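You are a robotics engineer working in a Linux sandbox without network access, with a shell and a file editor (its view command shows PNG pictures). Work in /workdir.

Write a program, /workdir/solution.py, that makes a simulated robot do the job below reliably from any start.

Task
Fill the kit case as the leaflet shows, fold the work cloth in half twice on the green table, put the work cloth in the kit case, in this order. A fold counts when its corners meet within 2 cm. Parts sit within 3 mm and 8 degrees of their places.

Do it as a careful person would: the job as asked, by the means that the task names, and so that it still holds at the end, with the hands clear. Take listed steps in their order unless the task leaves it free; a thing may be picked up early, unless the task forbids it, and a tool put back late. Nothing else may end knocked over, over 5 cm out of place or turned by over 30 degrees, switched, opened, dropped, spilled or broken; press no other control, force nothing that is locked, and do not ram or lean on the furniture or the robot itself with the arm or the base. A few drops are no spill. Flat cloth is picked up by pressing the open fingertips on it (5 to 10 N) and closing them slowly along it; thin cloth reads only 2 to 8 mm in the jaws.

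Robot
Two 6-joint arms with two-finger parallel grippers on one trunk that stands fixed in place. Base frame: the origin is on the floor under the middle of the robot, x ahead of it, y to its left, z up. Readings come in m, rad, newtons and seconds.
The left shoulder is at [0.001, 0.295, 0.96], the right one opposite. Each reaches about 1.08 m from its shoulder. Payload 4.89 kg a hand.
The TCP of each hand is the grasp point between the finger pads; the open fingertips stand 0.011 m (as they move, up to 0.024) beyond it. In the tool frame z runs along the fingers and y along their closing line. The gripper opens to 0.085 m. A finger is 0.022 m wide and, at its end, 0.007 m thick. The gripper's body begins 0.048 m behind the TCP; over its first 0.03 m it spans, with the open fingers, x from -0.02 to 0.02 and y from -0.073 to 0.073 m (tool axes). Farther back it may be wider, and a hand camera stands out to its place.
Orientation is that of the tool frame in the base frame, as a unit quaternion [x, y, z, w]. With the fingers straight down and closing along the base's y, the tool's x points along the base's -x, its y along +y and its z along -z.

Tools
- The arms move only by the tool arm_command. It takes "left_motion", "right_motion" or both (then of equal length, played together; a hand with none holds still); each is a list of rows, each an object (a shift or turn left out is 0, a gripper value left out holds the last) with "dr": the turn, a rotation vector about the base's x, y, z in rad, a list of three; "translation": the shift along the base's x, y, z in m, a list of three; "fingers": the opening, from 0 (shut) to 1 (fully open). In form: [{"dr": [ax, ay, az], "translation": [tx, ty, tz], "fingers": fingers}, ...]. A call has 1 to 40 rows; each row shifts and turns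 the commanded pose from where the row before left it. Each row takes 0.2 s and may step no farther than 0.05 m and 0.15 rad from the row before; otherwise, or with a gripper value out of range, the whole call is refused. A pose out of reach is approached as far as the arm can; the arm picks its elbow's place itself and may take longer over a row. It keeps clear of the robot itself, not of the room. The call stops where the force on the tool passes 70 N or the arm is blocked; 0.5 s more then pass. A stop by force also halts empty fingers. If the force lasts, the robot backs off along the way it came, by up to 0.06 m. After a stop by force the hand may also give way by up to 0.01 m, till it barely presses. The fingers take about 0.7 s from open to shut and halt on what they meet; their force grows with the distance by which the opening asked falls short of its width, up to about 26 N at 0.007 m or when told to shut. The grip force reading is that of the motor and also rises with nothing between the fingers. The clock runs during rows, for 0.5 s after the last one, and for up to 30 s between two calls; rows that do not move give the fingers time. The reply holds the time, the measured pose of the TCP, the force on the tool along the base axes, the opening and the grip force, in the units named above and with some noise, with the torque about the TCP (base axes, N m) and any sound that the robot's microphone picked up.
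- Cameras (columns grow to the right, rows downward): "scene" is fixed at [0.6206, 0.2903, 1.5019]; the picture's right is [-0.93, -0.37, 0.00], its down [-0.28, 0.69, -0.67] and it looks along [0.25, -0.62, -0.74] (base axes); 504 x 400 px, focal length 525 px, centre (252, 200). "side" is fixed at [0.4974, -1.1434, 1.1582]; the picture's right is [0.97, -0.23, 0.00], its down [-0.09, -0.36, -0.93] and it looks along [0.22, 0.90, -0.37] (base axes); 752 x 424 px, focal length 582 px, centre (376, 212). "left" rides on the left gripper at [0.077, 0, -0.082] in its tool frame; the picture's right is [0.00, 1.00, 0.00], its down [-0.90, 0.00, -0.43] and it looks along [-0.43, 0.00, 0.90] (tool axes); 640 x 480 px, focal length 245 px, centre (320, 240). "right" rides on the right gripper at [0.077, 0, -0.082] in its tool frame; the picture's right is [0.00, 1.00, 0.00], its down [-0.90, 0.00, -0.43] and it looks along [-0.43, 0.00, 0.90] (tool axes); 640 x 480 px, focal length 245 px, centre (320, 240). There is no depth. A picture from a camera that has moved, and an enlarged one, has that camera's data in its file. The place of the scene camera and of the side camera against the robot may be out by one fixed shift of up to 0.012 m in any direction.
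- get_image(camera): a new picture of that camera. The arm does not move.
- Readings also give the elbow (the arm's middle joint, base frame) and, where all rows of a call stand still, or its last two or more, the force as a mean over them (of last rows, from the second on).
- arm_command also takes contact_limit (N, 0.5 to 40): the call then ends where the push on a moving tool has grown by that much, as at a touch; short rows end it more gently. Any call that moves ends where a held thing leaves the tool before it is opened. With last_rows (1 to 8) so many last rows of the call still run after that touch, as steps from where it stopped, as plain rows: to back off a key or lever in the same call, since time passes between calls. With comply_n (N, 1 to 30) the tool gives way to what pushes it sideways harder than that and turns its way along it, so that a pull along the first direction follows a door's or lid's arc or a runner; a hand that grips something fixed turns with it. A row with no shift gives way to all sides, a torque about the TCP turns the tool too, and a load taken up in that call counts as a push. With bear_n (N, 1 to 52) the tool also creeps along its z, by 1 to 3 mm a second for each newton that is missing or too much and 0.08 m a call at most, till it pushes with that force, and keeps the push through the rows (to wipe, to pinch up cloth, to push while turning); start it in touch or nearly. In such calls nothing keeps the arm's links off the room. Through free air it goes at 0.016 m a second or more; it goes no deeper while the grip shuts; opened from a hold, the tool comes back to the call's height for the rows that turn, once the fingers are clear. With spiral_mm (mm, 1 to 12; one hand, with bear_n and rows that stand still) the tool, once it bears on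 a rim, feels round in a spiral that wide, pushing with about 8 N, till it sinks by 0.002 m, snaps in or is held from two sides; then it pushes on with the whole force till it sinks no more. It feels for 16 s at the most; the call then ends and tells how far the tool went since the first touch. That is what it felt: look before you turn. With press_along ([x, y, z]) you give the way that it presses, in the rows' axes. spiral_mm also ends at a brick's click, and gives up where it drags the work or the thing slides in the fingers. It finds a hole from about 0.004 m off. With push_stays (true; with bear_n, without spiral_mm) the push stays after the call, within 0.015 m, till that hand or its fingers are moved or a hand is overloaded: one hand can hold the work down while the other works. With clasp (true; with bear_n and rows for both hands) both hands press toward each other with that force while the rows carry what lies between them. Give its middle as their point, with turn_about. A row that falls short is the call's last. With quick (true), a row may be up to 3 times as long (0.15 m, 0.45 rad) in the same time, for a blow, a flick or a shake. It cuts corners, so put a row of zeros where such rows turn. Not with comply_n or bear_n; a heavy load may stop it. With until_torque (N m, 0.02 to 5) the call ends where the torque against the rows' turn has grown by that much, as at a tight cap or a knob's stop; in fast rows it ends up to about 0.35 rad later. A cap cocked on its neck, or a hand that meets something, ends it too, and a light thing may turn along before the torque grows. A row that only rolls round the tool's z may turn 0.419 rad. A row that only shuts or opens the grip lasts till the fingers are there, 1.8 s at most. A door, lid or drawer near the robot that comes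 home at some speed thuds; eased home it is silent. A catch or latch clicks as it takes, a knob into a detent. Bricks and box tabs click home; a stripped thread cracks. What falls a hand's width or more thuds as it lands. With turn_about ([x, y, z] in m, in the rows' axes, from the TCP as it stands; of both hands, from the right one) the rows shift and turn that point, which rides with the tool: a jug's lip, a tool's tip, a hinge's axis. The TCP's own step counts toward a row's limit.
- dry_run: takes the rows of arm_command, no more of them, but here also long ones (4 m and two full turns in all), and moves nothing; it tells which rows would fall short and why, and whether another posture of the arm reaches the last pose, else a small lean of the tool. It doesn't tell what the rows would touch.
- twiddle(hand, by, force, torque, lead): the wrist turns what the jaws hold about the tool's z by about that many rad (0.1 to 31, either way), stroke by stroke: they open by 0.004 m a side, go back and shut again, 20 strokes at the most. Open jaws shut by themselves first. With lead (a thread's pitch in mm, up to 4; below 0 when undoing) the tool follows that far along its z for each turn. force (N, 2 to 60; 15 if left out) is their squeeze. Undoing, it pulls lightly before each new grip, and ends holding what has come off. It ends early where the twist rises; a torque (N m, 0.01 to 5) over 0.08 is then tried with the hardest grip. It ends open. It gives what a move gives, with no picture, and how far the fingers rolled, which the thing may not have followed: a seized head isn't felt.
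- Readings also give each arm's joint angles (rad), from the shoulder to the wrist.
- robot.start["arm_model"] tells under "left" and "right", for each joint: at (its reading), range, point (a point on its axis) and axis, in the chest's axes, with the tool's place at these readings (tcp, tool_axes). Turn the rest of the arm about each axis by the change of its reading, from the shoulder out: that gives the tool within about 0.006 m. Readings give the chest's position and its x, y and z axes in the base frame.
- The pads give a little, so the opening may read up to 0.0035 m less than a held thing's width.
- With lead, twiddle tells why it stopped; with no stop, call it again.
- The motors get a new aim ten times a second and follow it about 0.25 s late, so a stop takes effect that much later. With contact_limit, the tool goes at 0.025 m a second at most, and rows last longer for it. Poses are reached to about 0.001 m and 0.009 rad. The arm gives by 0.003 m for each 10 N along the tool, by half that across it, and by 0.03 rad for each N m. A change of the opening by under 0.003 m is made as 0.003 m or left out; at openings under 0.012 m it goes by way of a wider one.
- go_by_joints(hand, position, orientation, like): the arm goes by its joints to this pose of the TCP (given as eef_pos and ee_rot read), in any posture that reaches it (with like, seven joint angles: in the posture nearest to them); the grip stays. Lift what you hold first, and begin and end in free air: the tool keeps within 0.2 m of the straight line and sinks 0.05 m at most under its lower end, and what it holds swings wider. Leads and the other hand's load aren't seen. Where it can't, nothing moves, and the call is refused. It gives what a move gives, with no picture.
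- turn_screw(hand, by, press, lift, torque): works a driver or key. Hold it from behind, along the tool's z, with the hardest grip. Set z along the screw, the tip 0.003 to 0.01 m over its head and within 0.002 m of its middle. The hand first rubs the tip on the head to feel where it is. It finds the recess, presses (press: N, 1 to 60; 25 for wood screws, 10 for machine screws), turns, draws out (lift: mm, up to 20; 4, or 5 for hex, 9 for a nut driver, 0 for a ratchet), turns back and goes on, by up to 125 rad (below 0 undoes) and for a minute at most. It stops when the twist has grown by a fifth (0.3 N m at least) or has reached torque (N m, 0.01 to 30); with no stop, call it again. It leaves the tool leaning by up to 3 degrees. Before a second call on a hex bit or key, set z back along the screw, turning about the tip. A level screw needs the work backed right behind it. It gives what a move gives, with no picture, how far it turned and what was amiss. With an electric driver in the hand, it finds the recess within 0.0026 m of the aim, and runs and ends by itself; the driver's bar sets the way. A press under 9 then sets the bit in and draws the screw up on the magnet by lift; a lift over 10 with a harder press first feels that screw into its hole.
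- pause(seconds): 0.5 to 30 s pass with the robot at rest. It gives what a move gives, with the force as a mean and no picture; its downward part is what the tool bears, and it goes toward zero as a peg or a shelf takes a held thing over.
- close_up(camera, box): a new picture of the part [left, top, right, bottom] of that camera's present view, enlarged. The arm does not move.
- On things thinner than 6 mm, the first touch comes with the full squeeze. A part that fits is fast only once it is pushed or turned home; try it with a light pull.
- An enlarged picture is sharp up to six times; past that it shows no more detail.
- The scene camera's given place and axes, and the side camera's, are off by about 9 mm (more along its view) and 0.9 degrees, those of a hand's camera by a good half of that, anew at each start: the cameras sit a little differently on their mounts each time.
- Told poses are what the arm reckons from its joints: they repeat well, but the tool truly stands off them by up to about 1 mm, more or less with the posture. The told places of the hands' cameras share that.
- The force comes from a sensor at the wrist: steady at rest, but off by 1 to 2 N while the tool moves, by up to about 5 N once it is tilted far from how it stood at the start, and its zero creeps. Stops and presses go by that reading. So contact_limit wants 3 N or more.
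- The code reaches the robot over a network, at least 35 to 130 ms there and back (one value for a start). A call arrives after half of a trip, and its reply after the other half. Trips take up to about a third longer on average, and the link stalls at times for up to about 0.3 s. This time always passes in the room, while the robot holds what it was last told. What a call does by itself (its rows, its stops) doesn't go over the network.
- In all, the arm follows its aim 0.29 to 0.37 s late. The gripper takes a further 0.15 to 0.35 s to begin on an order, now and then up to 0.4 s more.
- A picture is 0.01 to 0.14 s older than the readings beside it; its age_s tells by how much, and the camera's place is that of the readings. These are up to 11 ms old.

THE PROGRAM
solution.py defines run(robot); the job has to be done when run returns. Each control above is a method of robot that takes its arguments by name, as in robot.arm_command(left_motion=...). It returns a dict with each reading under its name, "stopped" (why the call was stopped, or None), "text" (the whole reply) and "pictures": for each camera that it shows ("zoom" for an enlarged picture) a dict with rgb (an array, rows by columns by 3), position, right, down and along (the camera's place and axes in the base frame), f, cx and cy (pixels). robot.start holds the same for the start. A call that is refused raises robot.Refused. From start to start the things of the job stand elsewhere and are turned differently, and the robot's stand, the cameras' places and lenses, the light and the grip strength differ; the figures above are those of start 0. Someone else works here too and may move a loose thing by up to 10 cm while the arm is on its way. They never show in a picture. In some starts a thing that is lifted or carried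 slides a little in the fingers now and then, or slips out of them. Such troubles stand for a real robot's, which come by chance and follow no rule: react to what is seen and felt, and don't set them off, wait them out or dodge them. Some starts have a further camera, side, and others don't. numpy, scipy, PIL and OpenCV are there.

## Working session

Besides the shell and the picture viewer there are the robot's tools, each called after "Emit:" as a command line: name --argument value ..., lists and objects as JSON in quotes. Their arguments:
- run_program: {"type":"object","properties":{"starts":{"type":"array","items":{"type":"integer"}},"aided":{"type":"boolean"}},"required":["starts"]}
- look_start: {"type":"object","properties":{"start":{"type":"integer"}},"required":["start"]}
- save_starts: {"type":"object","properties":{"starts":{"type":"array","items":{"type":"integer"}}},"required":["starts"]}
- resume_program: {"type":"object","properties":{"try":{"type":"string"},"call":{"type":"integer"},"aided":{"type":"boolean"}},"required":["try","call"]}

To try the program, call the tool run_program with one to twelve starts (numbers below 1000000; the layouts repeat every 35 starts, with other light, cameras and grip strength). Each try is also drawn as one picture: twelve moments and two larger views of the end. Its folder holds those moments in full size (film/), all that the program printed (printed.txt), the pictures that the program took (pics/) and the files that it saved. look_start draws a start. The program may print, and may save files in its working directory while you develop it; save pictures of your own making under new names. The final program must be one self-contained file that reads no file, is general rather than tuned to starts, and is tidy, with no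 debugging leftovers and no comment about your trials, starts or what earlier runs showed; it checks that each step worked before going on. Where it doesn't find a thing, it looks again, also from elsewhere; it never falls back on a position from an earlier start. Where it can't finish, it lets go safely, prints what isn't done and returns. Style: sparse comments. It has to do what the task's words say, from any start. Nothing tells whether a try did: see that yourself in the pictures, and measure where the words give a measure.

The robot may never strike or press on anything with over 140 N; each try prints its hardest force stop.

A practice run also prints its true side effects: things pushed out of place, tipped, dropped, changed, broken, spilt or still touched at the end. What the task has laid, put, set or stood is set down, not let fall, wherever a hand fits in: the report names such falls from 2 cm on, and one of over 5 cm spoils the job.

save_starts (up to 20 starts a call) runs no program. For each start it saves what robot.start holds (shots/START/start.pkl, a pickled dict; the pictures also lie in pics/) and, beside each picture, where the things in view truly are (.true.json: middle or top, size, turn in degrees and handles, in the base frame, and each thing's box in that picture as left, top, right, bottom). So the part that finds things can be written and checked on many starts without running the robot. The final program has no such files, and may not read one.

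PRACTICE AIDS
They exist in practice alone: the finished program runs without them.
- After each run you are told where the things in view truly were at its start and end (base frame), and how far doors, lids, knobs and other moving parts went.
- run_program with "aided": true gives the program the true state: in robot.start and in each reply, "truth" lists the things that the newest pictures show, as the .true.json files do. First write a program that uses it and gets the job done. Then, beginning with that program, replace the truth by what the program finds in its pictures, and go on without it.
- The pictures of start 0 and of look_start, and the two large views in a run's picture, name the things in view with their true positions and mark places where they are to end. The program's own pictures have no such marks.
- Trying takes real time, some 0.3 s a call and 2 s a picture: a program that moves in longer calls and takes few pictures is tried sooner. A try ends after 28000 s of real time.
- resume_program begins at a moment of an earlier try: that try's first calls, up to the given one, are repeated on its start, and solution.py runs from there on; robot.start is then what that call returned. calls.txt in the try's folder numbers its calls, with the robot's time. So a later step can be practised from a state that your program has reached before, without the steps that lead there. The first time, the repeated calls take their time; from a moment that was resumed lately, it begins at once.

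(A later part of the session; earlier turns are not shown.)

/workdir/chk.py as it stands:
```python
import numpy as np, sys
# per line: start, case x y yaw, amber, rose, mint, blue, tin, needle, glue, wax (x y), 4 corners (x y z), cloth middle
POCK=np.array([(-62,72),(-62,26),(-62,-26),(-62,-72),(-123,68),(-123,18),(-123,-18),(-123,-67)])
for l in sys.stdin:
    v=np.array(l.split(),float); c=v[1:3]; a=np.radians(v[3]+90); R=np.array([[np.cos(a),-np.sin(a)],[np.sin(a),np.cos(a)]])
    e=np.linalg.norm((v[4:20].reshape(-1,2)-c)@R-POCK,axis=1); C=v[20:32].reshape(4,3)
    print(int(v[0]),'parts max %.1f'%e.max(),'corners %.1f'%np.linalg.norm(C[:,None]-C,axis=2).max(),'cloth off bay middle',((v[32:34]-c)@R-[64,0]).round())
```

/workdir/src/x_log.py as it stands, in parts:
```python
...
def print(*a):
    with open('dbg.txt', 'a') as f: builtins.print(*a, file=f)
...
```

Emit:
run_program --starts '[122,123,124,125,126,127,128,129,130,131,132,133]'

```text
start 122: the program ran to its end; ended at 461 s after 285 calls; force stops 0; side effects: none; picture: runs/070_start122/film.png
truly, at the start (base frame, m): kit case middle [0.781, -0.209, 0.755], turned -89.0 degrees; amber bead tube middle [0.796, -0.036, 0.772], turned -91.0 degrees; rose kit spool middle [0.732, -0.035, 0.766], turned -91.0 degrees; mint kit spool middle [0.797, 0.03, 0.766], turned -91.0 degrees; blue bead tube middle [0.733, 0.031, 0.772], turned -91.0 degrees; clasp tin middle [0.66, -0.033, 0.759], turned -91.0 degrees; needle case middle [0.854, -0.037, 0.77], turned -91.0 degrees; glue stick middle [0.855, 0.029, 0.775], turned -91.0 degrees; wax block middle [0.661, 0.034, 0.76], turned -1.0 degrees; work cloth middle [0.833, -0.5, 0.741], its own corners [[0.691, -0.372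, 0.741], [0.703, -0.632, 0.741], [0.965, -0.624, 0.741], [0.954, -0.364, 0.741]], 100% lying open; green table top [0.9, -0.045, 0.74], turned -90.0 degrees; kit case top [0.845, -0.207, 0.746], turned -89.0 degrees; goods tray middle [0.75, -0.002, 0.746], turned -91.0 degrees; teal t-shirt middle [0.757, 0.317, 0.762], its own corners (two of the hem, then the upper outer ends) [[0.706, 0.31, 0.745], [0.725, 0.319, 0.742], [0.795, 0.26, 0.741], [0.673, 0.395, 0.741]], the middle of its top edge [0.805, 0.361, 0.742], 23% lying open
truly, at the end (base frame, m): kit case middle [0.785, -0.206, 0.755], turned -89.0 degrees; amber bead tube middle [0.722, -0.134, 0.774], turned -89.0 degrees; rose kit spool middle [0.723, -0.181, 0.768], turned -89.0 degrees; mint kit spool middle [0.724, -0.232, 0.768], turned -89.0 degrees; blue bead tube middle [0.725, -0.278, 0.774], turned -89.0 degrees; clasp tin middle [0.662, -0.14, 0.761], turned -89.0 degrees; needle case middle [0.662, -0.19, 0.772], turned -82.0 degrees; glue stick middle [0.663, -0.226, 0.777], turned -89.0 degrees; wax block middle [0.664, -0.274, 0.762], turned -89.0 degrees; work cloth middle [0.85, -0.2, 0.751], its own corners [[0.789, -0.266, 0.747], [0.79, -0.258, 0.752], [0.787, -0.265, 0.751], [0.792, -0.268, 0.748]], 27% lying open; green table top [0.9, -0.045, 0.74], turned -90.0 degrees; kit case top [0.849, -0.205, 0.746], turned -89.0 degrees; kit leaflet middle [1.093, -0.149, 0.873], turned -85.0 degrees; goods tray middle [0.75, -0.002, 0.746], turned -91.0 degrees; teal t-shirt middle [0.757, 0.317, 0.762], its own corners (two of the hem, then the upper outer ends) [[0.706, 0.31, 0.745], [0.725, 0.319, 0.742], [0.795, 0.26, 0.741], [0.673, 0.395, 0.741]], the middle of its top edge [0.805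, 0.361, 0.742], 23% lying open
The kit case is filled, and the folded cloth lies in it.

start 123: the program ran to its end; ended at 488 s after 290 calls; force stops 0; side effects: none; picture: runs/070_start123/film.png
truly, at the start (base frame, m): kit case middle [0.832, -0.191, 0.755], turned -88.0 degrees; amber bead tube middle [0.851, -0.033, 0.772], turned -90.0 degrees; rose kit spool middle [0.787, -0.033, 0.766], turned -90.0 degrees; mint kit spool middle [0.851, 0.033, 0.766], turned -90.0 degrees; blue bead tube middle [0.787, 0.033, 0.772], turned -90.0 degrees; clasp tin middle [0.715, -0.032, 0.759], turned -90.0 degrees; needle case middle [0.909, -0.033, 0.77], turned -90.0 degrees; glue stick middle [0.909, 0.033, 0.775], turned -90.0 degrees; wax block middle [0.715, 0.035, 0.76], turned 0.0 degrees; work cloth middle [0.865, -0.46, 0.741], its own corners [[0.724, -0.331, 0.741], [0.734, -0.591, 0.741], [0.997, -0.585, 0.741], [0.986, -0.325, 0.741]], 100% lying open; green table top [0.95, -0.045, 0.74], turned -90.0 degrees; kit case top [0.896, -0.189, 0.746], turned -88.0 degrees; goods tray middle [0.805, 0.0, 0.746], turned -90.0 degrees; teal t-shirt middle [0.807, 0.317, 0.762], its own corners (two of the hem, then the upper outer ends) [[0.756, 0.31, 0.745], [0.775, 0.319, 0.742], [0.845, 0.26, 0.741], [0.723, 0.395, 0.741]], the middle of its top edge [0.855, 0.361, 0.742], 23% lying open
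truly, at the end (base frame, m): kit case middle [0.839, -0.186, 0.755], turned -89.0 degrees; amber bead tube middle [0.776, -0.114, 0.774], turned -89.0 degrees; rose kit spool middle [0.777, -0.161, 0.768], turned -89.0 degrees; mint kit spool middle [0.778, -0.213, 0.768], turned -89.0 degrees; blue bead tube middle [0.779, -0.259, 0.774], turned -89.0 degrees; clasp tin middle [0.716, -0.12, 0.761], turned -90.0 degrees; needle case middle [0.716, -0.169, 0.772], turned -89.0 degrees; glue stick middle [0.716, -0.206, 0.777], turned -89.0 degrees; wax block middle [0.717, -0.254, 0.762], turned -89.0 degrees; work cloth middle [0.902, -0.179, 0.752], its own corners [[0.842, -0.244, 0.747], [0.842, -0.239, 0.752], [0.84, -0.244, 0.75], [0.845, -0.244, 0.749]], 27% lying open; green table top [0.95, -0.045, 0.74], turned -90.0 degrees; kit case top [0.903, -0.185, 0.746], turned -89.0 degrees; kit leaflet middle [1.145, -0.207, 0.873], turned -89.0 degrees; goods tray middle [0.805, 0.0, 0.746], turned -90.0 degrees
The kit case is filled, and the folded cloth lies in it.

start 124: the program ran to its end; ended at 458 s after 296 calls; force stops 0; side effects: none; picture: runs/070_start124/film.png
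truly, at the start (base frame, m): kit case middle [0.753, -0.299, 0.755], turned -93.0 degrees; amber bead tube middle [0.801, -0.133, 0.772], turned -90.0 degrees; rose kit spool middle [0.737, -0.133, 0.766], turned -90.0 degrees; mint kit spool middle [0.801, -0.067, 0.766], turned -90.0 degrees; blue bead tube middle [0.737, -0.067, 0.772], turned -90.0 degrees; clasp tin middle [0.665, -0.132, 0.759], turned -90.0 degrees; needle case middle [0.859, -0.133, 0.77], turned -90.0 degrees; glue stick middle [0.859, -0.067, 0.775], turned -90.0 degrees; wax block middle [0.665, -0.065, 0.76], turned 0.0 degrees; work cloth middle [0.83, -0.582, 0.741], its own corners [[0.673, -0.473, 0.741], [0.718, -0.73, 0.741], [0.977, -0.687, 0.741], [0.932, -0.431, 0.741]], 100% lying open; green table top [0.9, -0.145, 0.74], turned -90.0 degrees; kit case top [0.817, -0.301, 0.746], turned -93.0 degrees; goods tray middle [0.755, -0.1, 0.746], turned -90.0 degrees; teal t-shirt middle [0.757, 0.217, 0.762], its own corners (two of the hem, then the upper outer ends) [[0.706, 0.21, 0.745], [0.725, 0.219, 0.742], [0.795, 0.16, 0.741], [0.673, 0.295, 0.741]], the middle of its top edge [0.805, 0.261, 0.742], 23% lying open; calculator middle [0.45, -0.88, 0.81], turned 174.0 degrees
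truly, at the end (base frame, m): kit case middle [0.786, -0.283, 0.755], turned -94.0 degrees; amber bead tube middle [0.729, -0.207, 0.774], turned -94.0 degrees; rose kit spool middle [0.726, -0.254, 0.768], turned -94.0 degrees; mint kit spool middle [0.723, -0.305, 0.768], turned -95.0 degrees; blue bead tube middle [0.719, -0.351, 0.774], turned -95.0 degrees; clasp tin middle [0.667, -0.207, 0.761], turned -94.0 degrees; needle case middle [0.664, -0.257, 0.772], turned -93.0 degrees; glue stick middle [0.661, -0.293, 0.777], turned -93.0 degrees; wax block middle [0.659, -0.341, 0.762], turned -93.0 degrees; work cloth middle [0.852, -0.285, 0.751], its own corners [[0.784, -0.343, 0.747], [0.784, -0.338, 0.752], [0.785, -0.342, 0.751], [0.788, -0.343, 0.749]], 27% lying open; green table top [0.9, -0.145, 0.74], turned -90.0 degrees; kit case top [0.85, -0.287, 0.746], turned -94.0 degrees; kit leaflet middle [1.062, -0.201, 0.873], turned -92.0 degrees; goods tray middle [0.755, -0.1, 0.746], turned -90.0 degrees; teal t-shirt middle [0.757, 0.217, 0.762], its own corners (two of the hem, then the upper outer ends) [[0.706, 0.21, 0.745], [0.725, 0.219, 0.742], [0.795, 0.16, 0.741], [0.673, 0.295, 0.741]], the middle of its top edge [0.805, 0.261, 0.742], 23% lying open
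The kit case is filled, and the folded cloth lies in it.

start 125: the program ran to its end; ended at 468 s after 293 calls; force stops 0; side effects: none; picture: runs/070_start125/film.png
truly, at the start (base frame, m): kit case middle [0.749, -0.262, 0.755], turned -91.0 degrees; amber bead tube middle [0.817, -0.105, 0.772], turned -89.0 degrees; rose kit spool middle [0.753, -0.107, 0.766], turned -89.0 degrees; mint kit spool middle [0.815, -0.039, 0.766], turned -89.0 degrees; blue bead tube middle [0.751, -0.041, 0.772], turned -89.0 degrees; clasp tin middle [0.681, -0.107, 0.759], turned -89.0 degrees; needle case middle [0.875, -0.104, 0.77], turned -89.0 degrees; glue stick middle [0.873, -0.038, 0.775], turned -89.0 degrees; wax block middle [0.679, -0.04, 0.76], turned 1.0 degrees; work cloth middle [0.766, -0.553, 0.741], its own corners [[0.642, -0.408, 0.741], [0.621, -0.667, 0.741], [0.882, -0.692, 0.741], [0.904, -0.433, 0.741]], 100% lying open; green table top [0.9, -0.095, 0.74], turned -90.0 degrees; kit case top [0.813, -0.264, 0.746], turned -91.0 degrees; goods tray middle [0.77, -0.073, 0.746], turned -89.0 degrees; teal t-shirt middle [0.757, 0.267, 0.762], its own corners (two of the hem, then the upper outer ends) [[0.706, 0.26, 0.745], [0.725, 0.268, 0.742], [0.795, 0.209, 0.741], [0.673, 0.345, 0.741]], the middle of its top edge [0.805, 0.311, 0.742], 23% lying open; calculator middle [0.45, -0.83, 0.81], turned 174.0 degrees
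truly, at the end (base frame, m): kit case middle [0.749, -0.26, 0.755], turned -91.0 degrees; amber bead tube middle [0.689, -0.187, 0.774], turned -90.0 degrees; rose kit spool middle [0.687, -0.233, 0.768], turned -91.0 degrees; mint kit spool middle [0.687, -0.285, 0.768], turned -90.0 degrees; blue bead tube middle [0.686, -0.331, 0.774], turned -91.0 degrees; clasp tin middle [0.628, -0.19, 0.761], turned -90.0 degrees; needle case middle [0.627, -0.24, 0.772], turned -90.0 degrees; glue stick middle [0.626, -0.276, 0.777], turned -91.0 degrees; wax block middle [0.626, -0.325, 0.762], turned -91.0 degrees; work cloth middle [0.814, -0.261, 0.751], its own corners [[0.747, -0.321, 0.747], [0.747, -0.318, 0.751], [0.754, -0.325, 0.751], [0.754, -0.319, 0.749]], 27% lying open; green table top [0.9, -0.095, 0.74], turned -90.0 degrees; kit case top [0.813, -0.261, 0.746], turned -91.0 degrees; kit leaflet middle [1.063, -0.2, 0.873], turned -98.0 degrees; goods tray middle [0.77, -0.073, 0.746], turned -89.0 degrees; teal t-shirt middle [0.757, 0.267, 0.762], its own corners (two of the hem, then the upper outer ends) [[0.706, 0.26, 0.745], [0.725, 0.268, 0.742], [0.795, 0.209, 0.741], [0.673, 0.345, 0.741]], the middle of its top edge [0.805, 0.311, 0.742], 23% lying open
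The kit case is filled, and the folded cloth lies in it.

start 126: the program ran to its end; ended at 468 s after 292 calls; force stops 0; side effects: none; picture: runs/070_start126/film.png
truly, at the start (base frame, m): kit case middle [0.789, -0.14, 0.755], turned -91.0 degrees; amber bead tube middle [0.801, 0.017, 0.772], turned -90.0 degrees; rose kit spool middle [0.737, 0.017, 0.766], turned -90.0 degrees; mint kit spool middle [0.801, 0.083, 0.766], turned -90.0 degrees; blue bead tube middle [0.737, 0.083, 0.772], turned -90.0 degrees; clasp tin middle [0.665, 0.018, 0.759], turned -90.0 degrees; needle case middle [0.859, 0.017, 0.77], turned -90.0 degrees; glue stick middle [0.859, 0.083, 0.775], turned -90.0 degrees; wax block middle [0.665, 0.085, 0.76], turned 0.0 degrees; work cloth middle [0.798, -0.438, 0.741], its own corners [[0.643, -0.326, 0.741], [0.683, -0.583, 0.741], [0.943, -0.546, 0.741], [0.903, -0.289, 0.741]], 100% lying open; green table top [0.9, 0.005, 0.74], turned -90.0 degrees; kit case top [0.853, -0.141, 0.746], turned -91.0 degrees; goods tray middle [0.755, 0.05, 0.746], turned -90.0 degrees; teal t-shirt middle [0.757, 0.367, 0.762], its own corners (two of the hem, then the upper outer ends) [[0.706, 0.36, 0.745], [0.725, 0.369, 0.742], [0.795, 0.31, 0.741], [0.673, 0.445, 0.741]], the middle of its top edge [0.805, 0.411, 0.742], 23% lying open
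truly, at the end (base frame, m): kit case middle [0.795, -0.138, 0.755], turned -92.0 degrees; amber bead tube middle [0.735, -0.064, 0.774], turned -92.0 degrees; rose kit spool middle [0.734, -0.111, 0.768], turned -92.0 degrees; mint kit spool middle [0.733, -0.162, 0.768], turned -92.0 degrees; blue bead tube middle [0.731, -0.208, 0.774], turned -93.0 degrees; clasp tin middle [0.675, -0.066, 0.761], turned -89.0 degrees; needle case middle [0.672, -0.116, 0.772], turned -89.0 degrees; glue stick middle [0.671, -0.152, 0.777], turned -92.0 degrees; wax block middle [0.67, -0.201, 0.762], turned -91.0 degrees; work cloth middle [0.859, -0.136, 0.751], its own corners [[0.794, -0.196, 0.747], [0.796, -0.191, 0.752], [0.793, -0.197, 0.751], [0.8, -0.199, 0.748]], 27% lying open; green table top [0.9, 0.005, 0.74], turned -90.0 degrees; kit case top [0.859, -0.14, 0.746], turned -92.0 degrees; kit leaflet middle [1.096, -0.062, 0.873], turned -83.0 degrees; goods tray middle [0.755, 0.05, 0.746], turned -90.0 degrees; teal t-shirt middle [0.757, 0.367, 0.762], its own corners (two of the hem, then the upper outer ends) [[0.706, 0.36, 0.745], [0.725, 0.369, 0.742], [0.795, 0.31, 0.741], [0.673, 0.445, 0.741]], the middle of its top edge [0.805, 0.411, 0.742], 23% lying open
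The kit case is filled, and the folded cloth lies in it.

start 127: the program ran to its end; ended at 425 s after 283 calls; force stops 0; side effects: none; picture: runs/070_start127/film.png
truly, at the start (base frame, m): kit case middle [0.765, -0.158, 0.755], turned -87.0 degrees; amber bead tube middle [0.819, 0.011, 0.772], turned -96.0 degrees; rose kit spool middle [0.755, 0.017, 0.766], turned -96.0 degrees; mint kit spool middle [0.826, 0.077, 0.766], turned -96.0 degrees; blue bead tube middle [0.762, 0.083, 0.772], turned -96.0 degrees; clasp tin middle [0.684, 0.025, 0.759], turned -96.0 degrees; needle case middle [0.877, 0.005, 0.77], turned -96.0 degrees; glue stick middle [0.883, 0.071, 0.775], turned -96.0 degrees; wax block middle [0.691, 0.092, 0.76], turned -6.0 degrees; work cloth middle [0.714, -0.41, 0.741], its own corners [[0.575, -0.28, 0.741], [0.583, -0.54, 0.741], [0.845, -0.536, 0.741], [0.838, -0.276, 0.741]], 100% lying open; green table top [0.9, 0.005, 0.74], turned -90.0 degrees; kit case top [0.829, -0.156, 0.746], turned -87.0 degrees
truly, at the end (base frame, m): kit case middle [0.766, -0.156, 0.755], turned -87.0 degrees; amber bead tube middle [0.702, -0.086, 0.774], turned -87.0 degrees; rose kit spool middle [0.704, -0.133, 0.768], turned -88.0 degrees; mint kit spool middle [0.706, -0.184, 0.768], turned -87.0 degrees; blue bead tube middle [0.708, -0.23, 0.774], turned -88.0 degrees; clasp tin middle [0.641, -0.094, 0.761], turned -87.0 degrees; needle case middle [0.643, -0.143, 0.772], turned -87.0 degrees; glue stick middle [0.645, -0.179, 0.777], turned -86.0 degrees; wax block middle [0.647, -0.228, 0.762], turned -87.0 degrees; work cloth middle [0.83, -0.152, 0.751], its own corners [[0.766, -0.213, 0.747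], [0.768, -0.214, 0.753], [0.768, -0.214, 0.751], [0.774, -0.215, 0.749]], 26% lying open; green table top [0.9, 0.005, 0.74], turned -90.0 degrees; kit case top [0.83, -0.153, 0.746], turned -87.0 degrees; kit leaflet middle [1.091, -0.033, 0.873], turned -84.0 degrees; goods tray middle [0.777, 0.048, 0.746], turned -96.0 degrees; teal t-shirt middle [0.757, 0.367, 0.762], its own corners (two of the hem, then the upper outer ends) [[0.706, 0.36, 0.745], [0.725, 0.369, 0.742], [0.795, 0.31, 0.741], [0.673, 0.445, 0.741]], the middle of its top edge [0.805, 0.411, 0.742], 23% lying open
The kit case is filled, and the folded cloth lies in it.

start 128: the program ran to its end; ended at 446 s after 299 calls; force stops 0; side effects: none; picture: runs/070_start128/film.png
truly, at the start (base frame, m): kit case middle [0.771, -0.149, 0.755], turned -88.0 degrees; amber bead tube middle [0.795, 0.015, 0.772], turned -89.0 degrees; rose kit spool middle [0.731, 0.014, 0.766], turned -89.0 degrees; mint kit spool middle [0.794, 0.081, 0.766], turned -89.0 degrees; blue bead tube middle [0.73, 0.08, 0.772], turned -89.0 degrees; clasp tin middle [0.659, 0.013, 0.759], turned -89.0 degrees; needle case middle [0.853, 0.017, 0.77], turned -89.0 degrees; glue stick middle [0.852, 0.083, 0.775], turned -89.0 degrees; wax block middle [0.658, 0.08, 0.76], turned 1.0 degrees; work cloth middle [0.8, -0.415, 0.741], its own corners [[0.654, -0.292, 0.741], [0.675, -0.552, 0.741], [0.937, -0.534, 0.741], [0.916, -0.275, 0.741]], 100% lying open; green table top [0.9, 0.005, 0.74], turned -90.0 degrees; kit case top [0.835, -0.147, 0.746], turned -88.0 degrees; goods tray middle [0.749, 0.047, 0.746], turned -89.0 degrees; calculator middle [0.45, -0.73, 0.81], turned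 174.0 degrees
truly, at the end (base frame, m): kit case middle [0.769, -0.148, 0.755], turned -88.0 degrees; amber bead tube middle [0.705, -0.079, 0.774], turned -87.0 degrees; rose kit spool middle [0.706, -0.124, 0.768], turned -87.0 degrees; mint kit spool middle [0.708, -0.176, 0.768], turned -88.0 degrees; blue bead tube middle [0.71, -0.223, 0.774], turned -88.0 degrees; clasp tin middle [0.644, -0.084, 0.761], turned -88.0 degrees; needle case middle [0.645, -0.135, 0.772], turned -86.0 degrees; glue stick middle [0.647, -0.171, 0.777], turned -87.0 degrees; wax block middle [0.649, -0.22, 0.762], turned -87.0 degrees; work cloth middle [0.831, -0.142, 0.751], its own corners [[0.771, -0.208, 0.747], [0.772, -0.205, 0.752], [0.771, -0.208, 0.751], [0.778, -0.209, 0.749]], 27% lying open; green table top [0.9, 0.005, 0.74], turned -90.0 degrees; kit case top [0.833, -0.146, 0.746], turned -88.0 degrees; kit leaflet middle [1.103, -0.046, 0.873], turned -93.0 degrees; goods tray middle [0.749, 0.047, 0.746], turned -89.0 degrees; teal t-shirt middle [0.757, 0.367, 0.762], its own corners (two of the hem, then the upper outer ends) [[0.706, 0.36, 0.745], [0.725, 0.369, 0.742], [0.795, 0.31, 0.741], [0.673, 0.445, 0.741]], the middle of its top edge [0.805, 0.411, 0.742], 23% lying open
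The kit case is filled, and the folded cloth lies in it.

start 129: the program ran to its end; ended at 483 s after 306 calls; force stops 0; side effects: none; picture: runs/070_start129/film.png
truly, at the start (base frame, m): kit case middle [0.745, -0.19, 0.755], turned -92.0 degrees; amber bead tube middle [0.801, -0.033, 0.772], turned -90.0 degrees; rose kit spool middle [0.737, -0.033, 0.766], turned -90.0 degrees; mint kit spool middle [0.801, 0.033, 0.766], turned -90.0 degrees; blue bead tube middle [0.737, 0.033, 0.772], turned -90.0 degrees; clasp tin middle [0.665, -0.032, 0.759], turned -90.0 degrees; needle case middle [0.859, -0.033, 0.77], turned -90.0 degrees; glue stick middle [0.859, 0.033, 0.775], turned -90.0 degrees; wax block middle [0.665, 0.035, 0.76], turned 0.0 degrees; work cloth middle [0.76, -0.512, 0.741], its own corners [[0.627, -0.376, 0.741], [0.623, -0.636, 0.741], [0.886, -0.644, 0.741], [0.89, -0.384, 0.741]], 100% lying open; green table top [0.9, -0.045, 0.74], turned -90.0 degrees; kit case top [0.809, -0.192, 0.746], turned -92.0 degrees; calculator middle [0.45, -0.78, 0.81], turned 174.0 degrees; goods tray middle [0.755, 0.0, 0.746], turned -90.0 degrees; order card middle [0.27, -0.77, 0.8], turned 176.0 degrees
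truly, at the end (base frame, m): kit case middle [0.748, -0.188, 0.755], turned -92.0 degrees; amber bead tube middle [0.69, -0.113, 0.774], turned -93.0 degrees; rose kit spool middle [0.688, -0.159, 0.768], turned -92.0 degrees; mint kit spool middle [0.685, -0.211, 0.768], turned -92.0 degrees; blue bead tube middle [0.684, -0.257, 0.774], turned -92.0 degrees; clasp tin middle [0.629, -0.115, 0.761], turned -92.0 degrees; needle case middle [0.626, -0.165, 0.772], turned -93.0 degrees; glue stick middle [0.625, -0.201, 0.777], turned -93.0 degrees; wax block middle [0.623, -0.251, 0.762], turned -92.0 degrees; work cloth middle [0.81, -0.19, 0.751], its own corners [[0.744, -0.252, 0.747], [0.747, -0.245, 0.752], [0.746, -0.251, 0.751], [0.748, -0.252, 0.748]], 28% lying open; green table top [0.9, -0.045, 0.74], turned -90.0 degrees; kit case top [0.812, -0.191, 0.746], turned -92.0 degrees; kit leaflet middle [1.082, -0.194, 0.873], turned -101.0 degrees; goods tray middle [0.755, 0.0, 0.746], turned -90.0 degrees; teal t-shirt middle [0.757, 0.317, 0.762], its own corners (two of the hem, then the upper outer ends) [[0.706, 0.31, 0.745], [0.725, 0.319, 0.742], [0.795, 0.26, 0.741], [0.673, 0.395, 0.741]], the middle of its top edge [0.805, 0.361, 0.742], 23% lying open
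The kit case is filled, and the folded cloth lies in it.

start 130: the program ran to its end; ended at 431 s after 286 calls; force stops 0; side effects: none; picture: runs/070_start130/film.png
truly, at the start (base frame, m): kit case middle [0.756, -0.147, 0.755], turned -95.0 degrees; amber bead tube middle [0.801, 0.017, 0.772], turned -90.0 degrees; rose kit spool middle [0.737, 0.017, 0.766], turned -90.0 degrees; mint kit spool middle [0.801, 0.083, 0.766], turned -90.0 degrees; blue bead tube middle [0.737, 0.083, 0.772], turned -90.0 degrees; clasp tin middle [0.665, 0.018, 0.759], turned -90.0 degrees; needle case middle [0.859, 0.017, 0.77], turned -90.0 degrees; glue stick middle [0.859, 0.083, 0.775], turned -90.0 degrees; wax block middle [0.665, 0.085, 0.76], turned 0.0 degrees; work cloth middle [0.803, -0.431, 0.741], its own corners [[0.652, -0.314, 0.741], [0.684, -0.573, 0.741], [0.945, -0.544, 0.741], [0.913, -0.286, 0.741]], 100% lying open; green table top [0.9, 0.005, 0.74], turned -90.0 degrees; kit case top [0.82, -0.153, 0.746], turned -95.0 degrees; goods tray middle [0.755, 0.05, 0.746], turned -90.0 degrees; teal t-shirt middle [0.757, 0.367, 0.762], its own corners (two of the hem, then the upper outer ends) [[0.706, 0.36, 0.745], [0.725, 0.369, 0.742], [0.795, 0.31, 0.741], [0.673, 0.445, 0.741]], the middle of its top edge [0.805, 0.411, 0.742], 23% lying open; calculator middle [0.45, -0.73, 0.81], turned 174.0 degrees
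truly, at the end (base frame, m): kit case middle [0.756, -0.143, 0.755], turned -95.0 degrees; amber bead tube middle [0.701, -0.065, 0.774], turned -95.0 degrees; rose kit spool middle [0.697, -0.111, 0.768], turned -94.0 degrees; mint kit spool middle [0.692, -0.163, 0.768], turned -95.0 degrees; blue bead tube middle [0.688, -0.209, 0.774], turned -95.0 degrees; clasp tin middle [0.64, -0.064, 0.761], turned -94.0 degrees; needle case middle [0.636, -0.114, 0.772], turned -92.0 degrees; glue stick middle [0.632, -0.149, 0.777], turned -95.0 degrees; wax block middle [0.628, -0.198, 0.762], turned -95.0 degrees; work cloth middle [0.824, -0.147, 0.751], its own corners [[0.753, -0.203, 0.747], [0.755, -0.196, 0.752], [0.753, -0.203, 0.751], [0.758, -0.203, 0.749]], 27% lying open; green table top [0.9, 0.005, 0.74], turned -90.0 degrees; kit case top [0.82, -0.149, 0.746], turned -95.0 degrees; kit leaflet middle [1.06, -0.028, 0.873], turned -84.0 degrees; goods tray middle [0.755, 0.05, 0.746], turned -90.0 degrees; teal t-shirt middle [0.757, 0.367, 0.762], its own corners (two of the hem, then the upper outer ends) [[0.706, 0.36, 0.745], [0.725, 0.369, 0.742], [0.795, 0.31, 0.741], [0.673, 0.445, 0.741]], the middle of its top edge [0.805, 0.411, 0.742], 23% lying open
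The kit case is filled, and the folded cloth lies in it.

start 131: the program ran to its end; ended at 503 s after 295 calls; force stops 0; side effects: none; picture: runs/070_start131/film.png
truly, at the start (base frame, m): kit case middle [0.771, -0.155, 0.755], turned -87.0 degrees; amber bead tube middle [0.794, 0.01, 0.772], turned -91.0 degrees; rose kit spool middle [0.73, 0.011, 0.766], turned -91.0 degrees; mint kit spool middle [0.795, 0.076, 0.766], turned -91.0 degrees; blue bead tube middle [0.731, 0.077, 0.772], turned -91.0 degrees; clasp tin middle [0.658, 0.013, 0.759], turned -91.0 degrees; needle case middle [0.852, 0.009, 0.77], turned -91.0 degrees; glue stick middle [0.853, 0.075, 0.775], turned -91.0 degrees; wax block middle [0.659, 0.08, 0.76], turned -1.0 degrees; work cloth middle [0.778, -0.444, 0.741], its own corners [[0.653, -0.299, 0.741], [0.634, -0.559, 0.741], [0.895, -0.582, 0.741], [0.915, -0.323, 0.741]], 100% lying open; green table top [0.9, 0.005, 0.74], turned -90.0 degrees; kit case top [0.835, -0.151, 0.746], turned -87.0 degrees; goods tray middle [0.749, 0.044, 0.746], turned -91.0 degrees; calculator middle [0.45, -0.73, 0.81], turned 174.0 degrees; teal t-shirt middle [0.757, 0.367, 0.762], its own corners (two of the hem, then the upper outer ends) [[0.706, 0.36, 0.745], [0.725, 0.369, 0.742], [0.795, 0.31, 0.741], [0.673, 0.445, 0.741]], the middle of its top edge [0.805, 0.411, 0.742], 23% lying open
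truly, at the end (base frame, m): kit case middle [0.781, -0.149, 0.755], turned -89.0 degrees; amber bead tube middle [0.718, -0.078, 0.774], turned -89.0 degrees; rose kit spool middle [0.719, -0.125, 0.768], turned -90.0 degrees; mint kit spool middle [0.72, -0.176, 0.768], turned -87.0 degrees; blue bead tube middle [0.721, -0.222, 0.774], turned -89.0 degrees; clasp tin middle [0.657, -0.084, 0.761], turned -89.0 degrees; needle case middle [0.658, -0.133, 0.772], turned -90.0 degrees; glue stick middle [0.659, -0.169, 0.777], turned -88.0 degrees; wax block middle [0.66, -0.217, 0.762], turned -89.0 degrees; work cloth middle [0.846, -0.145, 0.751], its own corners [[0.783, -0.209, 0.747], [0.785, -0.202, 0.752], [0.782, -0.209, 0.751], [0.786, -0.209, 0.748]], 27% lying open; green table top [0.9, 0.005, 0.74], turned -90.0 degrees; kit case top [0.845, -0.148, 0.746], turned -89.0 degrees; kit leaflet middle [1.08, -0.179, 0.873], turned -83.0 degrees; goods tray middle [0.749, 0.044, 0.746], turned -91.0 degrees; teal t-shirt middle [0.757, 0.367, 0.762], its own corners (two of the hem, then the upper outer ends) [[0.706, 0.36, 0.745], [0.725, 0.369, 0.742], [0.795, 0.31, 0.741], [0.673, 0.445, 0.741]], the middle of its top edge [0.805, 0.411, 0.742], 23% lying open
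The kit case is filled, and the folded cloth lies in it.

start 132: the program ran to its end; ended at 481 s after 287 calls; force stops 0; side effects: none; picture: runs/070_start132/film.png
truly, at the start (base frame, m): kit case middle [0.773, -0.192, 0.755], turned -88.0 degrees; amber bead tube middle [0.801, -0.033, 0.772], turned -90.0 degrees; rose kit spool middle [0.737, -0.033, 0.766], turned -90.0 degrees; mint kit spool middle [0.801, 0.033, 0.766], turned -90.0 degrees; blue bead tube middle [0.737, 0.033, 0.772], turned -90.0 degrees; clasp tin middle [0.665, -0.032, 0.759], turned -90.0 degrees; needle case middle [0.859, -0.033, 0.77], turned -90.0 degrees; glue stick middle [0.859, 0.033, 0.775], turned -90.0 degrees; wax block middle [0.665, 0.035, 0.76], turned 0.0 degrees; work cloth middle [0.792, -0.481, 0.741], its own corners [[0.689, -0.32, 0.741], [0.633, -0.574, 0.741], [0.888, -0.634, 0.741], [0.945, -0.38, 0.741]], 100% lying open; green table top [0.9, -0.045, 0.74], turned -90.0 degrees; kit case top [0.836, -0.189, 0.746], turned -88.0 degrees; goods tray middle [0.755, 0.0, 0.746], turned -90.0 degrees; teal t-shirt middle [0.757, 0.317, 0.762], its own corners (two of the hem, then the upper outer ends) [[0.706, 0.31, 0.745], [0.725, 0.319, 0.742], [0.795, 0.26, 0.741], [0.673, 0.395, 0.741]], the middle of its top edge [0.805, 0.361, 0.742], 23% lying open
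truly, at the end (base frame, m): kit case middle [0.781, -0.185, 0.755], turned -89.0 degrees; amber bead tube middle [0.719, -0.114, 0.774], turned -89.0 degrees; rose kit spool middle [0.719, -0.16, 0.768], turned -89.0 degrees; mint kit spool middle [0.72, -0.212, 0.768], turned -88.0 degrees; blue bead tube middle [0.721, -0.258, 0.774], turned -89.0 degrees; clasp tin middle [0.658, -0.119, 0.761], turned -89.0 degrees; needle case middle [0.658, -0.168, 0.772], turned -89.0 degrees; glue stick middle [0.659, -0.205, 0.777], turned -89.0 degrees; wax block middle [0.66, -0.254, 0.762], turned -89.0 degrees; work cloth middle [0.846, -0.18, 0.751], its own corners [[0.782, -0.241, 0.747], [0.783, -0.238, 0.752], [0.782, -0.243, 0.75], [0.786, -0.241, 0.748]], 27% lying open; green table top [0.9, -0.045, 0.74], turned -90.0 degrees; kit case top [0.845, -0.185, 0.746], turned -89.0 degrees; kit leaflet middle [1.091, -0.107, 0.873], turned -97.0 degrees; goods tray middle [0.755, 0.0, 0.746], turned -90.0 degrees; teal t-shirt middle [0.757, 0.317, 0.762], its own corners (two of the hem, then the upper outer ends) [[0.706, 0.31, 0.745], [0.725, 0.319, 0.742], [0.795, 0.26, 0.741], [0.673, 0.395, 0.741]], the middle of its top edge [0.805, 0.361, 0.742], 23% lying open
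The kit case is filled, and the folded cloth lies in it.

start 133: the program ran to its end; ended at 477 s after 283 calls; force stops 0; side effects: none; picture: runs/070_start133/film.png
truly, at the start (base frame, m): kit case middle [0.789, -0.205, 0.755], turned -90.0 degrees; amber bead tube middle [0.778, -0.032, 0.772], turned -85.0 degrees; rose kit spool middle [0.714, -0.037, 0.766], turned -85.0 degrees; mint kit spool middle [0.773, 0.033, 0.766], turned -85.0 degrees; blue bead tube middle [0.709, 0.028, 0.772], turned -85.0 degrees; clasp tin middle [0.642, -0.042, 0.759], turned -85.0 degrees; needle case middle [0.836, -0.028, 0.77], turned -85.0 degrees; glue stick middle [0.83, 0.038, 0.775], turned -85.0 degrees; wax block middle [0.637, 0.025, 0.76], turned 5.0 degrees; work cloth middle [0.784, -0.49, 0.741], its own corners [[0.67, -0.337, 0.741], [0.632, -0.594, 0.741], [0.891, -0.636, 0.741], [0.929, -0.379, 0.741]], 100% lying open; green table top [0.9, -0.045, 0.74], turned -90.0 degrees; kit case top [0.853, -0.205, 0.746], turned -90.0 degrees; goods tray middle [0.729, -0.003, 0.746], turned -85.0 degrees; teal t-shirt middle [0.757, 0.317, 0.762], its own corners (two of the hem, then the upper outer ends) [[0.706, 0.31, 0.745], [0.725, 0.319, 0.742], [0.795, 0.26, 0.741], [0.673, 0.395, 0.741]], the middle of its top edge [0.805, 0.361, 0.742], 23% lying open; calculator middle [0.45, -0.78, 0.81], turned 174.0 degrees
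truly, at the end (base frame, m): kit case middle [0.791, -0.202, 0.755], turned -90.0 degrees; amber bead tube middle [0.73, -0.13, 0.774], turned -90.0 degrees; rose kit spool middle [0.73, -0.177, 0.768], turned -90.0 degrees; mint kit spool middle [0.73, -0.228, 0.768], turned -89.0 degrees; blue bead tube middle [0.73, -0.274, 0.774], turned -90.0 degrees; clasp tin middle [0.669, -0.135, 0.761], turned -90.0 degrees; needle case middle [0.669, -0.185, 0.772], turned -90.0 degrees; glue stick middle [0.669, -0.22, 0.777], turned -89.0 degrees; wax block middle [0.669, -0.27, 0.762], turned -90.0 degrees; work cloth middle [0.853, -0.197, 0.751], its own corners [[0.786, -0.254, 0.747], [0.786, -0.253, 0.752], [0.786, -0.255, 0.751], [0.794, -0.257, 0.749]], 27% lying open; green table top [0.9, -0.045, 0.74], turned -90.0 degrees; kit case top [0.855, -0.202, 0.746], turned -90.0 degrees; kit leaflet middle [1.092, -0.233, 0.873], turned -87.0 degrees; goods tray middle [0.729, -0.003, 0.746], turned -85.0 degrees; teal t-shirt middle [0.757, 0.317, 0.762], its own corners (two of the hem, then the upper outer ends) [[0.706, 0.31, 0.745], [0.725, 0.319, 0.742], [0.795, 0.26, 0.741], [0.673, 0.395, 0.741]], the middle of its top edge [0.805, 0.361, 0.742], 23% lying open
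The kit case is filled, and the folded cloth lies in it.
```

```bash
cd /workdir && python3 chk.py <<'E'
122 785 -206 -89 722 -134 723 -181 724 -232 725 -278 662 -140 662 -190 663 -226 664 -274 789 -266 747 790 -258 752 787 -265 751 792 -268 748 850 -200
123 839 -186 -89 776 -114 777 -161 778 -213 779 -259 716 -120 716 -169 716 -206 717 -254 842 -244 747 842 -239 752 840 -244 750 845 -244 749 902 -179
124 786 -283 -94 729 -207 726 -254 723 -305 719 -351 667 -207 664 -257 661 -293 659 -341 784 -343 747 784 -338 752 785 -342 751 788 -343 749 852 -285
125 749 -260 -91 689 -187 687 -233 687 -285 686 -331 628 -190 627 -240 626 -276 626 -325 747 -321 747 747 -318 751 754 -325 751 754 -319 749 814 -261
126 795 -138 -92 735 -64 734 -111 733 -162 731 -208 675 -66 672 -116 671 -152 670 -201 794 -196 747 796 -191 752 793 -197 751 800 -199 748 859 -136
127 766 -156 -87 702 -86 704 -133 706 -184 708 -230 641 -94 643 -143 645 -179 647 -228 766 -213 747 768 -214 753 768 -214 751 774 -215 749 830 -152
128 769 -148 -88 705 -79 706 -124 708 -176 710 -223 644 -84 645 -135 647 -171 649 -220 771 -208 747 772 -205 752 771 -208 751 778 -209 749 831 -142
129 748 -188 -92 690 -113 688 -159 685 -211 684 -257 629 -115 626 -165 625 -201 623 -251 744 -252 747 747 -245 752 746 -251 751 748 -252 748 810 -190
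130 756 -143 -95 701 -65 697 -111 692 -163 688 -209 640 -64 636 -114 632 -149 628 -198 753 -203 747 755 -196 752 753 -203 751 758 -203 749 824 -147
131 781 -149 -89 718 -78 719 -125 720 -176 721 -222 657 -84 658 -133 659 -169 660 -217 783 -209 747 785 -202 752 782 -209 751 786 -209 748 846 -145
132 781 -185 -89 719 -114 719 -160 720 -212 721 -258 658 -119 658 -168 659 -205 660 -254 782 -241 747 783 -238 752 782 -243 750 786 -241 748 846 -180
133 791 -202 -90 730 -130 730 -177 730 -228 730 -274 669 -135 669 -185 669 -220 669 -270 786 -254 747 786 -253 752 786 -255 751 794 -257 749 853 -197
E
ls runs/070_start124 runs/070_start124/film; ls runs/070_start124/pics | wc -l; cat runs/070_start124/printed.txt; grep -i -n "stop\|touch" runs/070_start124/calls.txt | head -30; head -5 runs/070_start124/calls.txt
```

```text
122 parts max 1.4 corners 11.0 cloth off bay middle [1. 5.]
123 parts max 1.2 corners 7.1 cloth off bay middle [-1.  6.]
124 parts max 1.3 corners 7.1 cloth off bay middle [2. 3.]
125 parts max 1.2 corners 9.9 cloth off bay middle [1. 0.]
126 parts max 1.1 corners 9.8 cloth off bay middle [-0.  4.]
127 parts max 2.2 corners 8.5 cloth off bay middle [0. 1.]
128 parts max 1.0 corners 7.8 cloth off bay middle [-2.  4.]
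129 parts max 1.7 corners 9.1 cloth off bay middle [-2.  0.]
130 parts max 1.2 corners 8.8 cloth off bay middle [4. 2.]
131 parts max 1.4 corners 8.8 cloth off bay middle [1. 3.]
132 parts max 1.3 corners 5.9 cloth off bay middle [1. 4.]
133 parts max 1.4 corners 9.4 cloth off bay middle [-2.  5.]
runs/070_start124:
calls.txt
film
film.png
pics
printed.txt
solution.py

runs/070_start124/film:
00_0s.png
01_28s.png
02_46s.png
03_83s.png
04_103s.png
05_145s.png
06_170s.png
07_212s.png
08_263s.png
09_325s.png
10_385s.png
11_458s.png
140
The kit case is filled, and the folded cloth lies in it.
1 3.3 s arm_command
2 4.2 s arm_command
3 5.2 s arm_command
4 5.3 s get_image
5 6.4 s arm_command
```

View /workdir/runs/070_start124/film.png

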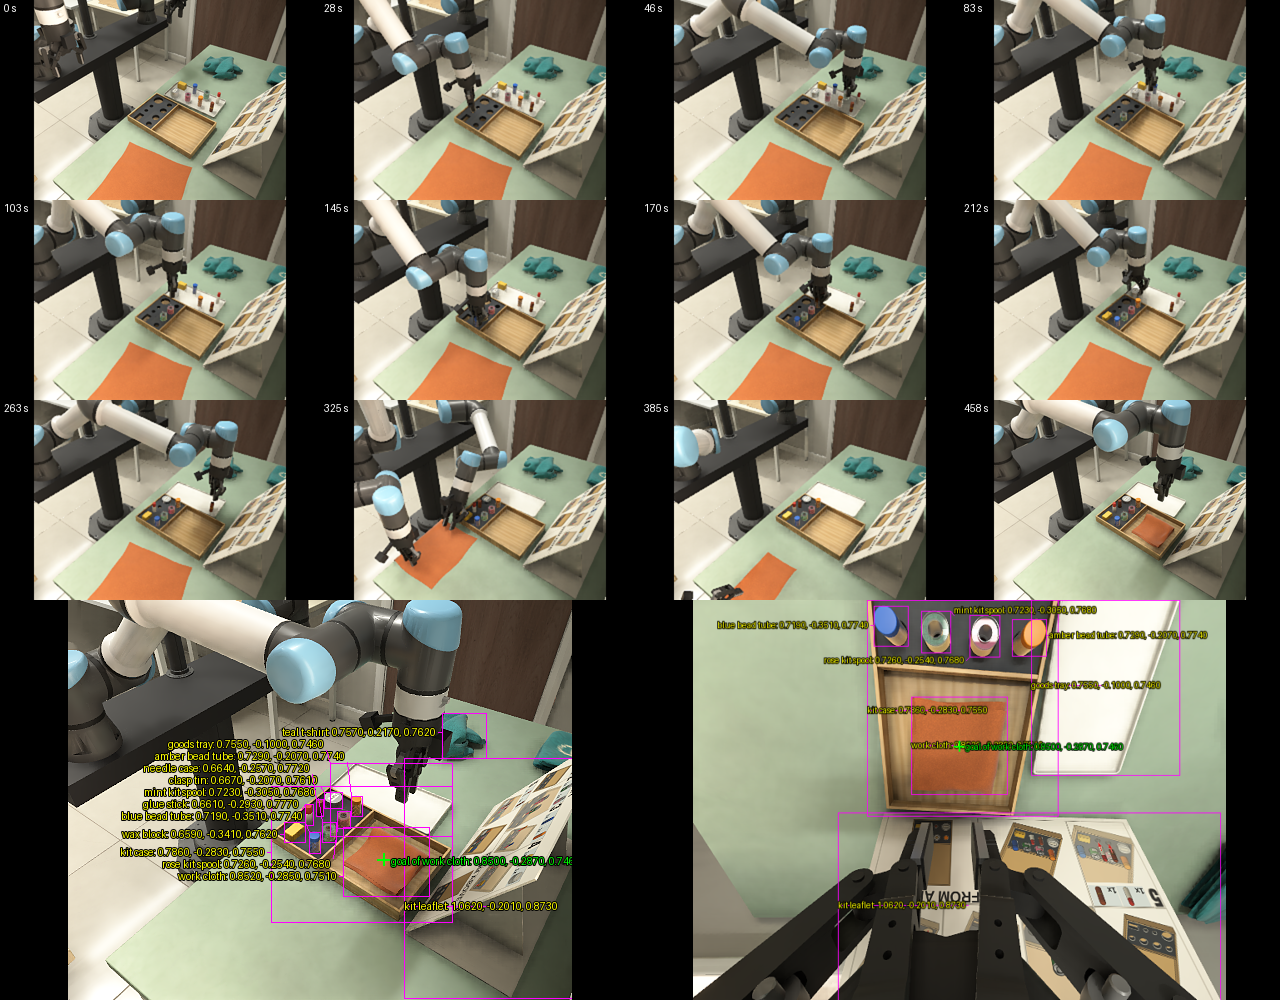

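```bash
cd /workdir && ls runs/070_start124/pics | head -30; sed -n 1,34p runs/070_start124/calls.txt; python3 - <<'E'
from PIL import Image
import glob
fs=sorted(glob.glob('runs/070_start124/pics/*.png'))[:12]
print(fs)
W=Image.new('RGB',(4*400,3*300))
for i,f in enumerate(fs): W.paste(Image.open(f).convert('RGB').resize((400,300)),(i%4*400,i//4*300))
W.save('v/124early.png')
E
```

```text
000_left.json
000_left.png
000_right.json
000_right.png
000_scene.json
000_scene.png
000_side.json
000_side.png
005_right.json
005_right.png
007_right.json
007_right.png
011_zoom.json
011_zoom.png
014_zoom.json
014_zoom.png
018_zoom.json
018_zoom.png
021_zoom.json
021_zoom.png
025_zoom.json
025_zoom.png
029_zoom.json
029_zoom.png
033_zoom.json
033_zoom.png
037_zoom.json
037_zoom.png
042_zoom.json
042_zoom.png
1 3.3 s arm_command
2 4.2 s arm_command
3 5.2 s arm_command
4 5.3 s get_image
5 6.4 s arm_command
6 6.4 s get_image
7 9.8 s arm_command
8 10.9 s arm_command
9 10.9 s close_up
10 13.8 s arm_command
11 14.9 s arm_command
12 14.9 s close_up
13 20.8 s arm_command
14 21.9 s arm_command
15 21.9 s close_up
16 23.4 s arm_command
17 24.5 s arm_command
18 24.5 s close_up
19 27.6 s arm_command
20 28.7 s arm_command
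21 28.7 s close_up
22 33.6 s arm_command
23 35.5 s arm_command
24 35.6 s close_up
25 38.6 s arm_command
26 39.6 s arm_command
27 39.7 s close_up
28 40.6 s arm_command
29 42.6 s arm_command
30 43.6 s arm_command
31 43.7 s close_up
32 45.6 s arm_command
33 48.6 s arm_command
34 49.7 s arm_command
['runs/070_start124/pics/000_left.png', 'runs/070_start124/pics/000_right.png', 'runs/070_start124/pics/000_scene.png', 'runs/070_start124/pics/000_side.png', 'runs/070_start124/pics/005_right.png', 'runs/070_start124/pics/007_right.png', 'runs/070_start124/pics/011_zoom.png', 'runs/070_start124/pics/014_zoom.png', 'runs/070_start124/pics/018_zoom.png', 'runs/070_start124/pics/021_zoom.png', 'runs/070_start124/pics/025_zoom.png', 'runs/070_start124/pics/029_zoom.png']
```

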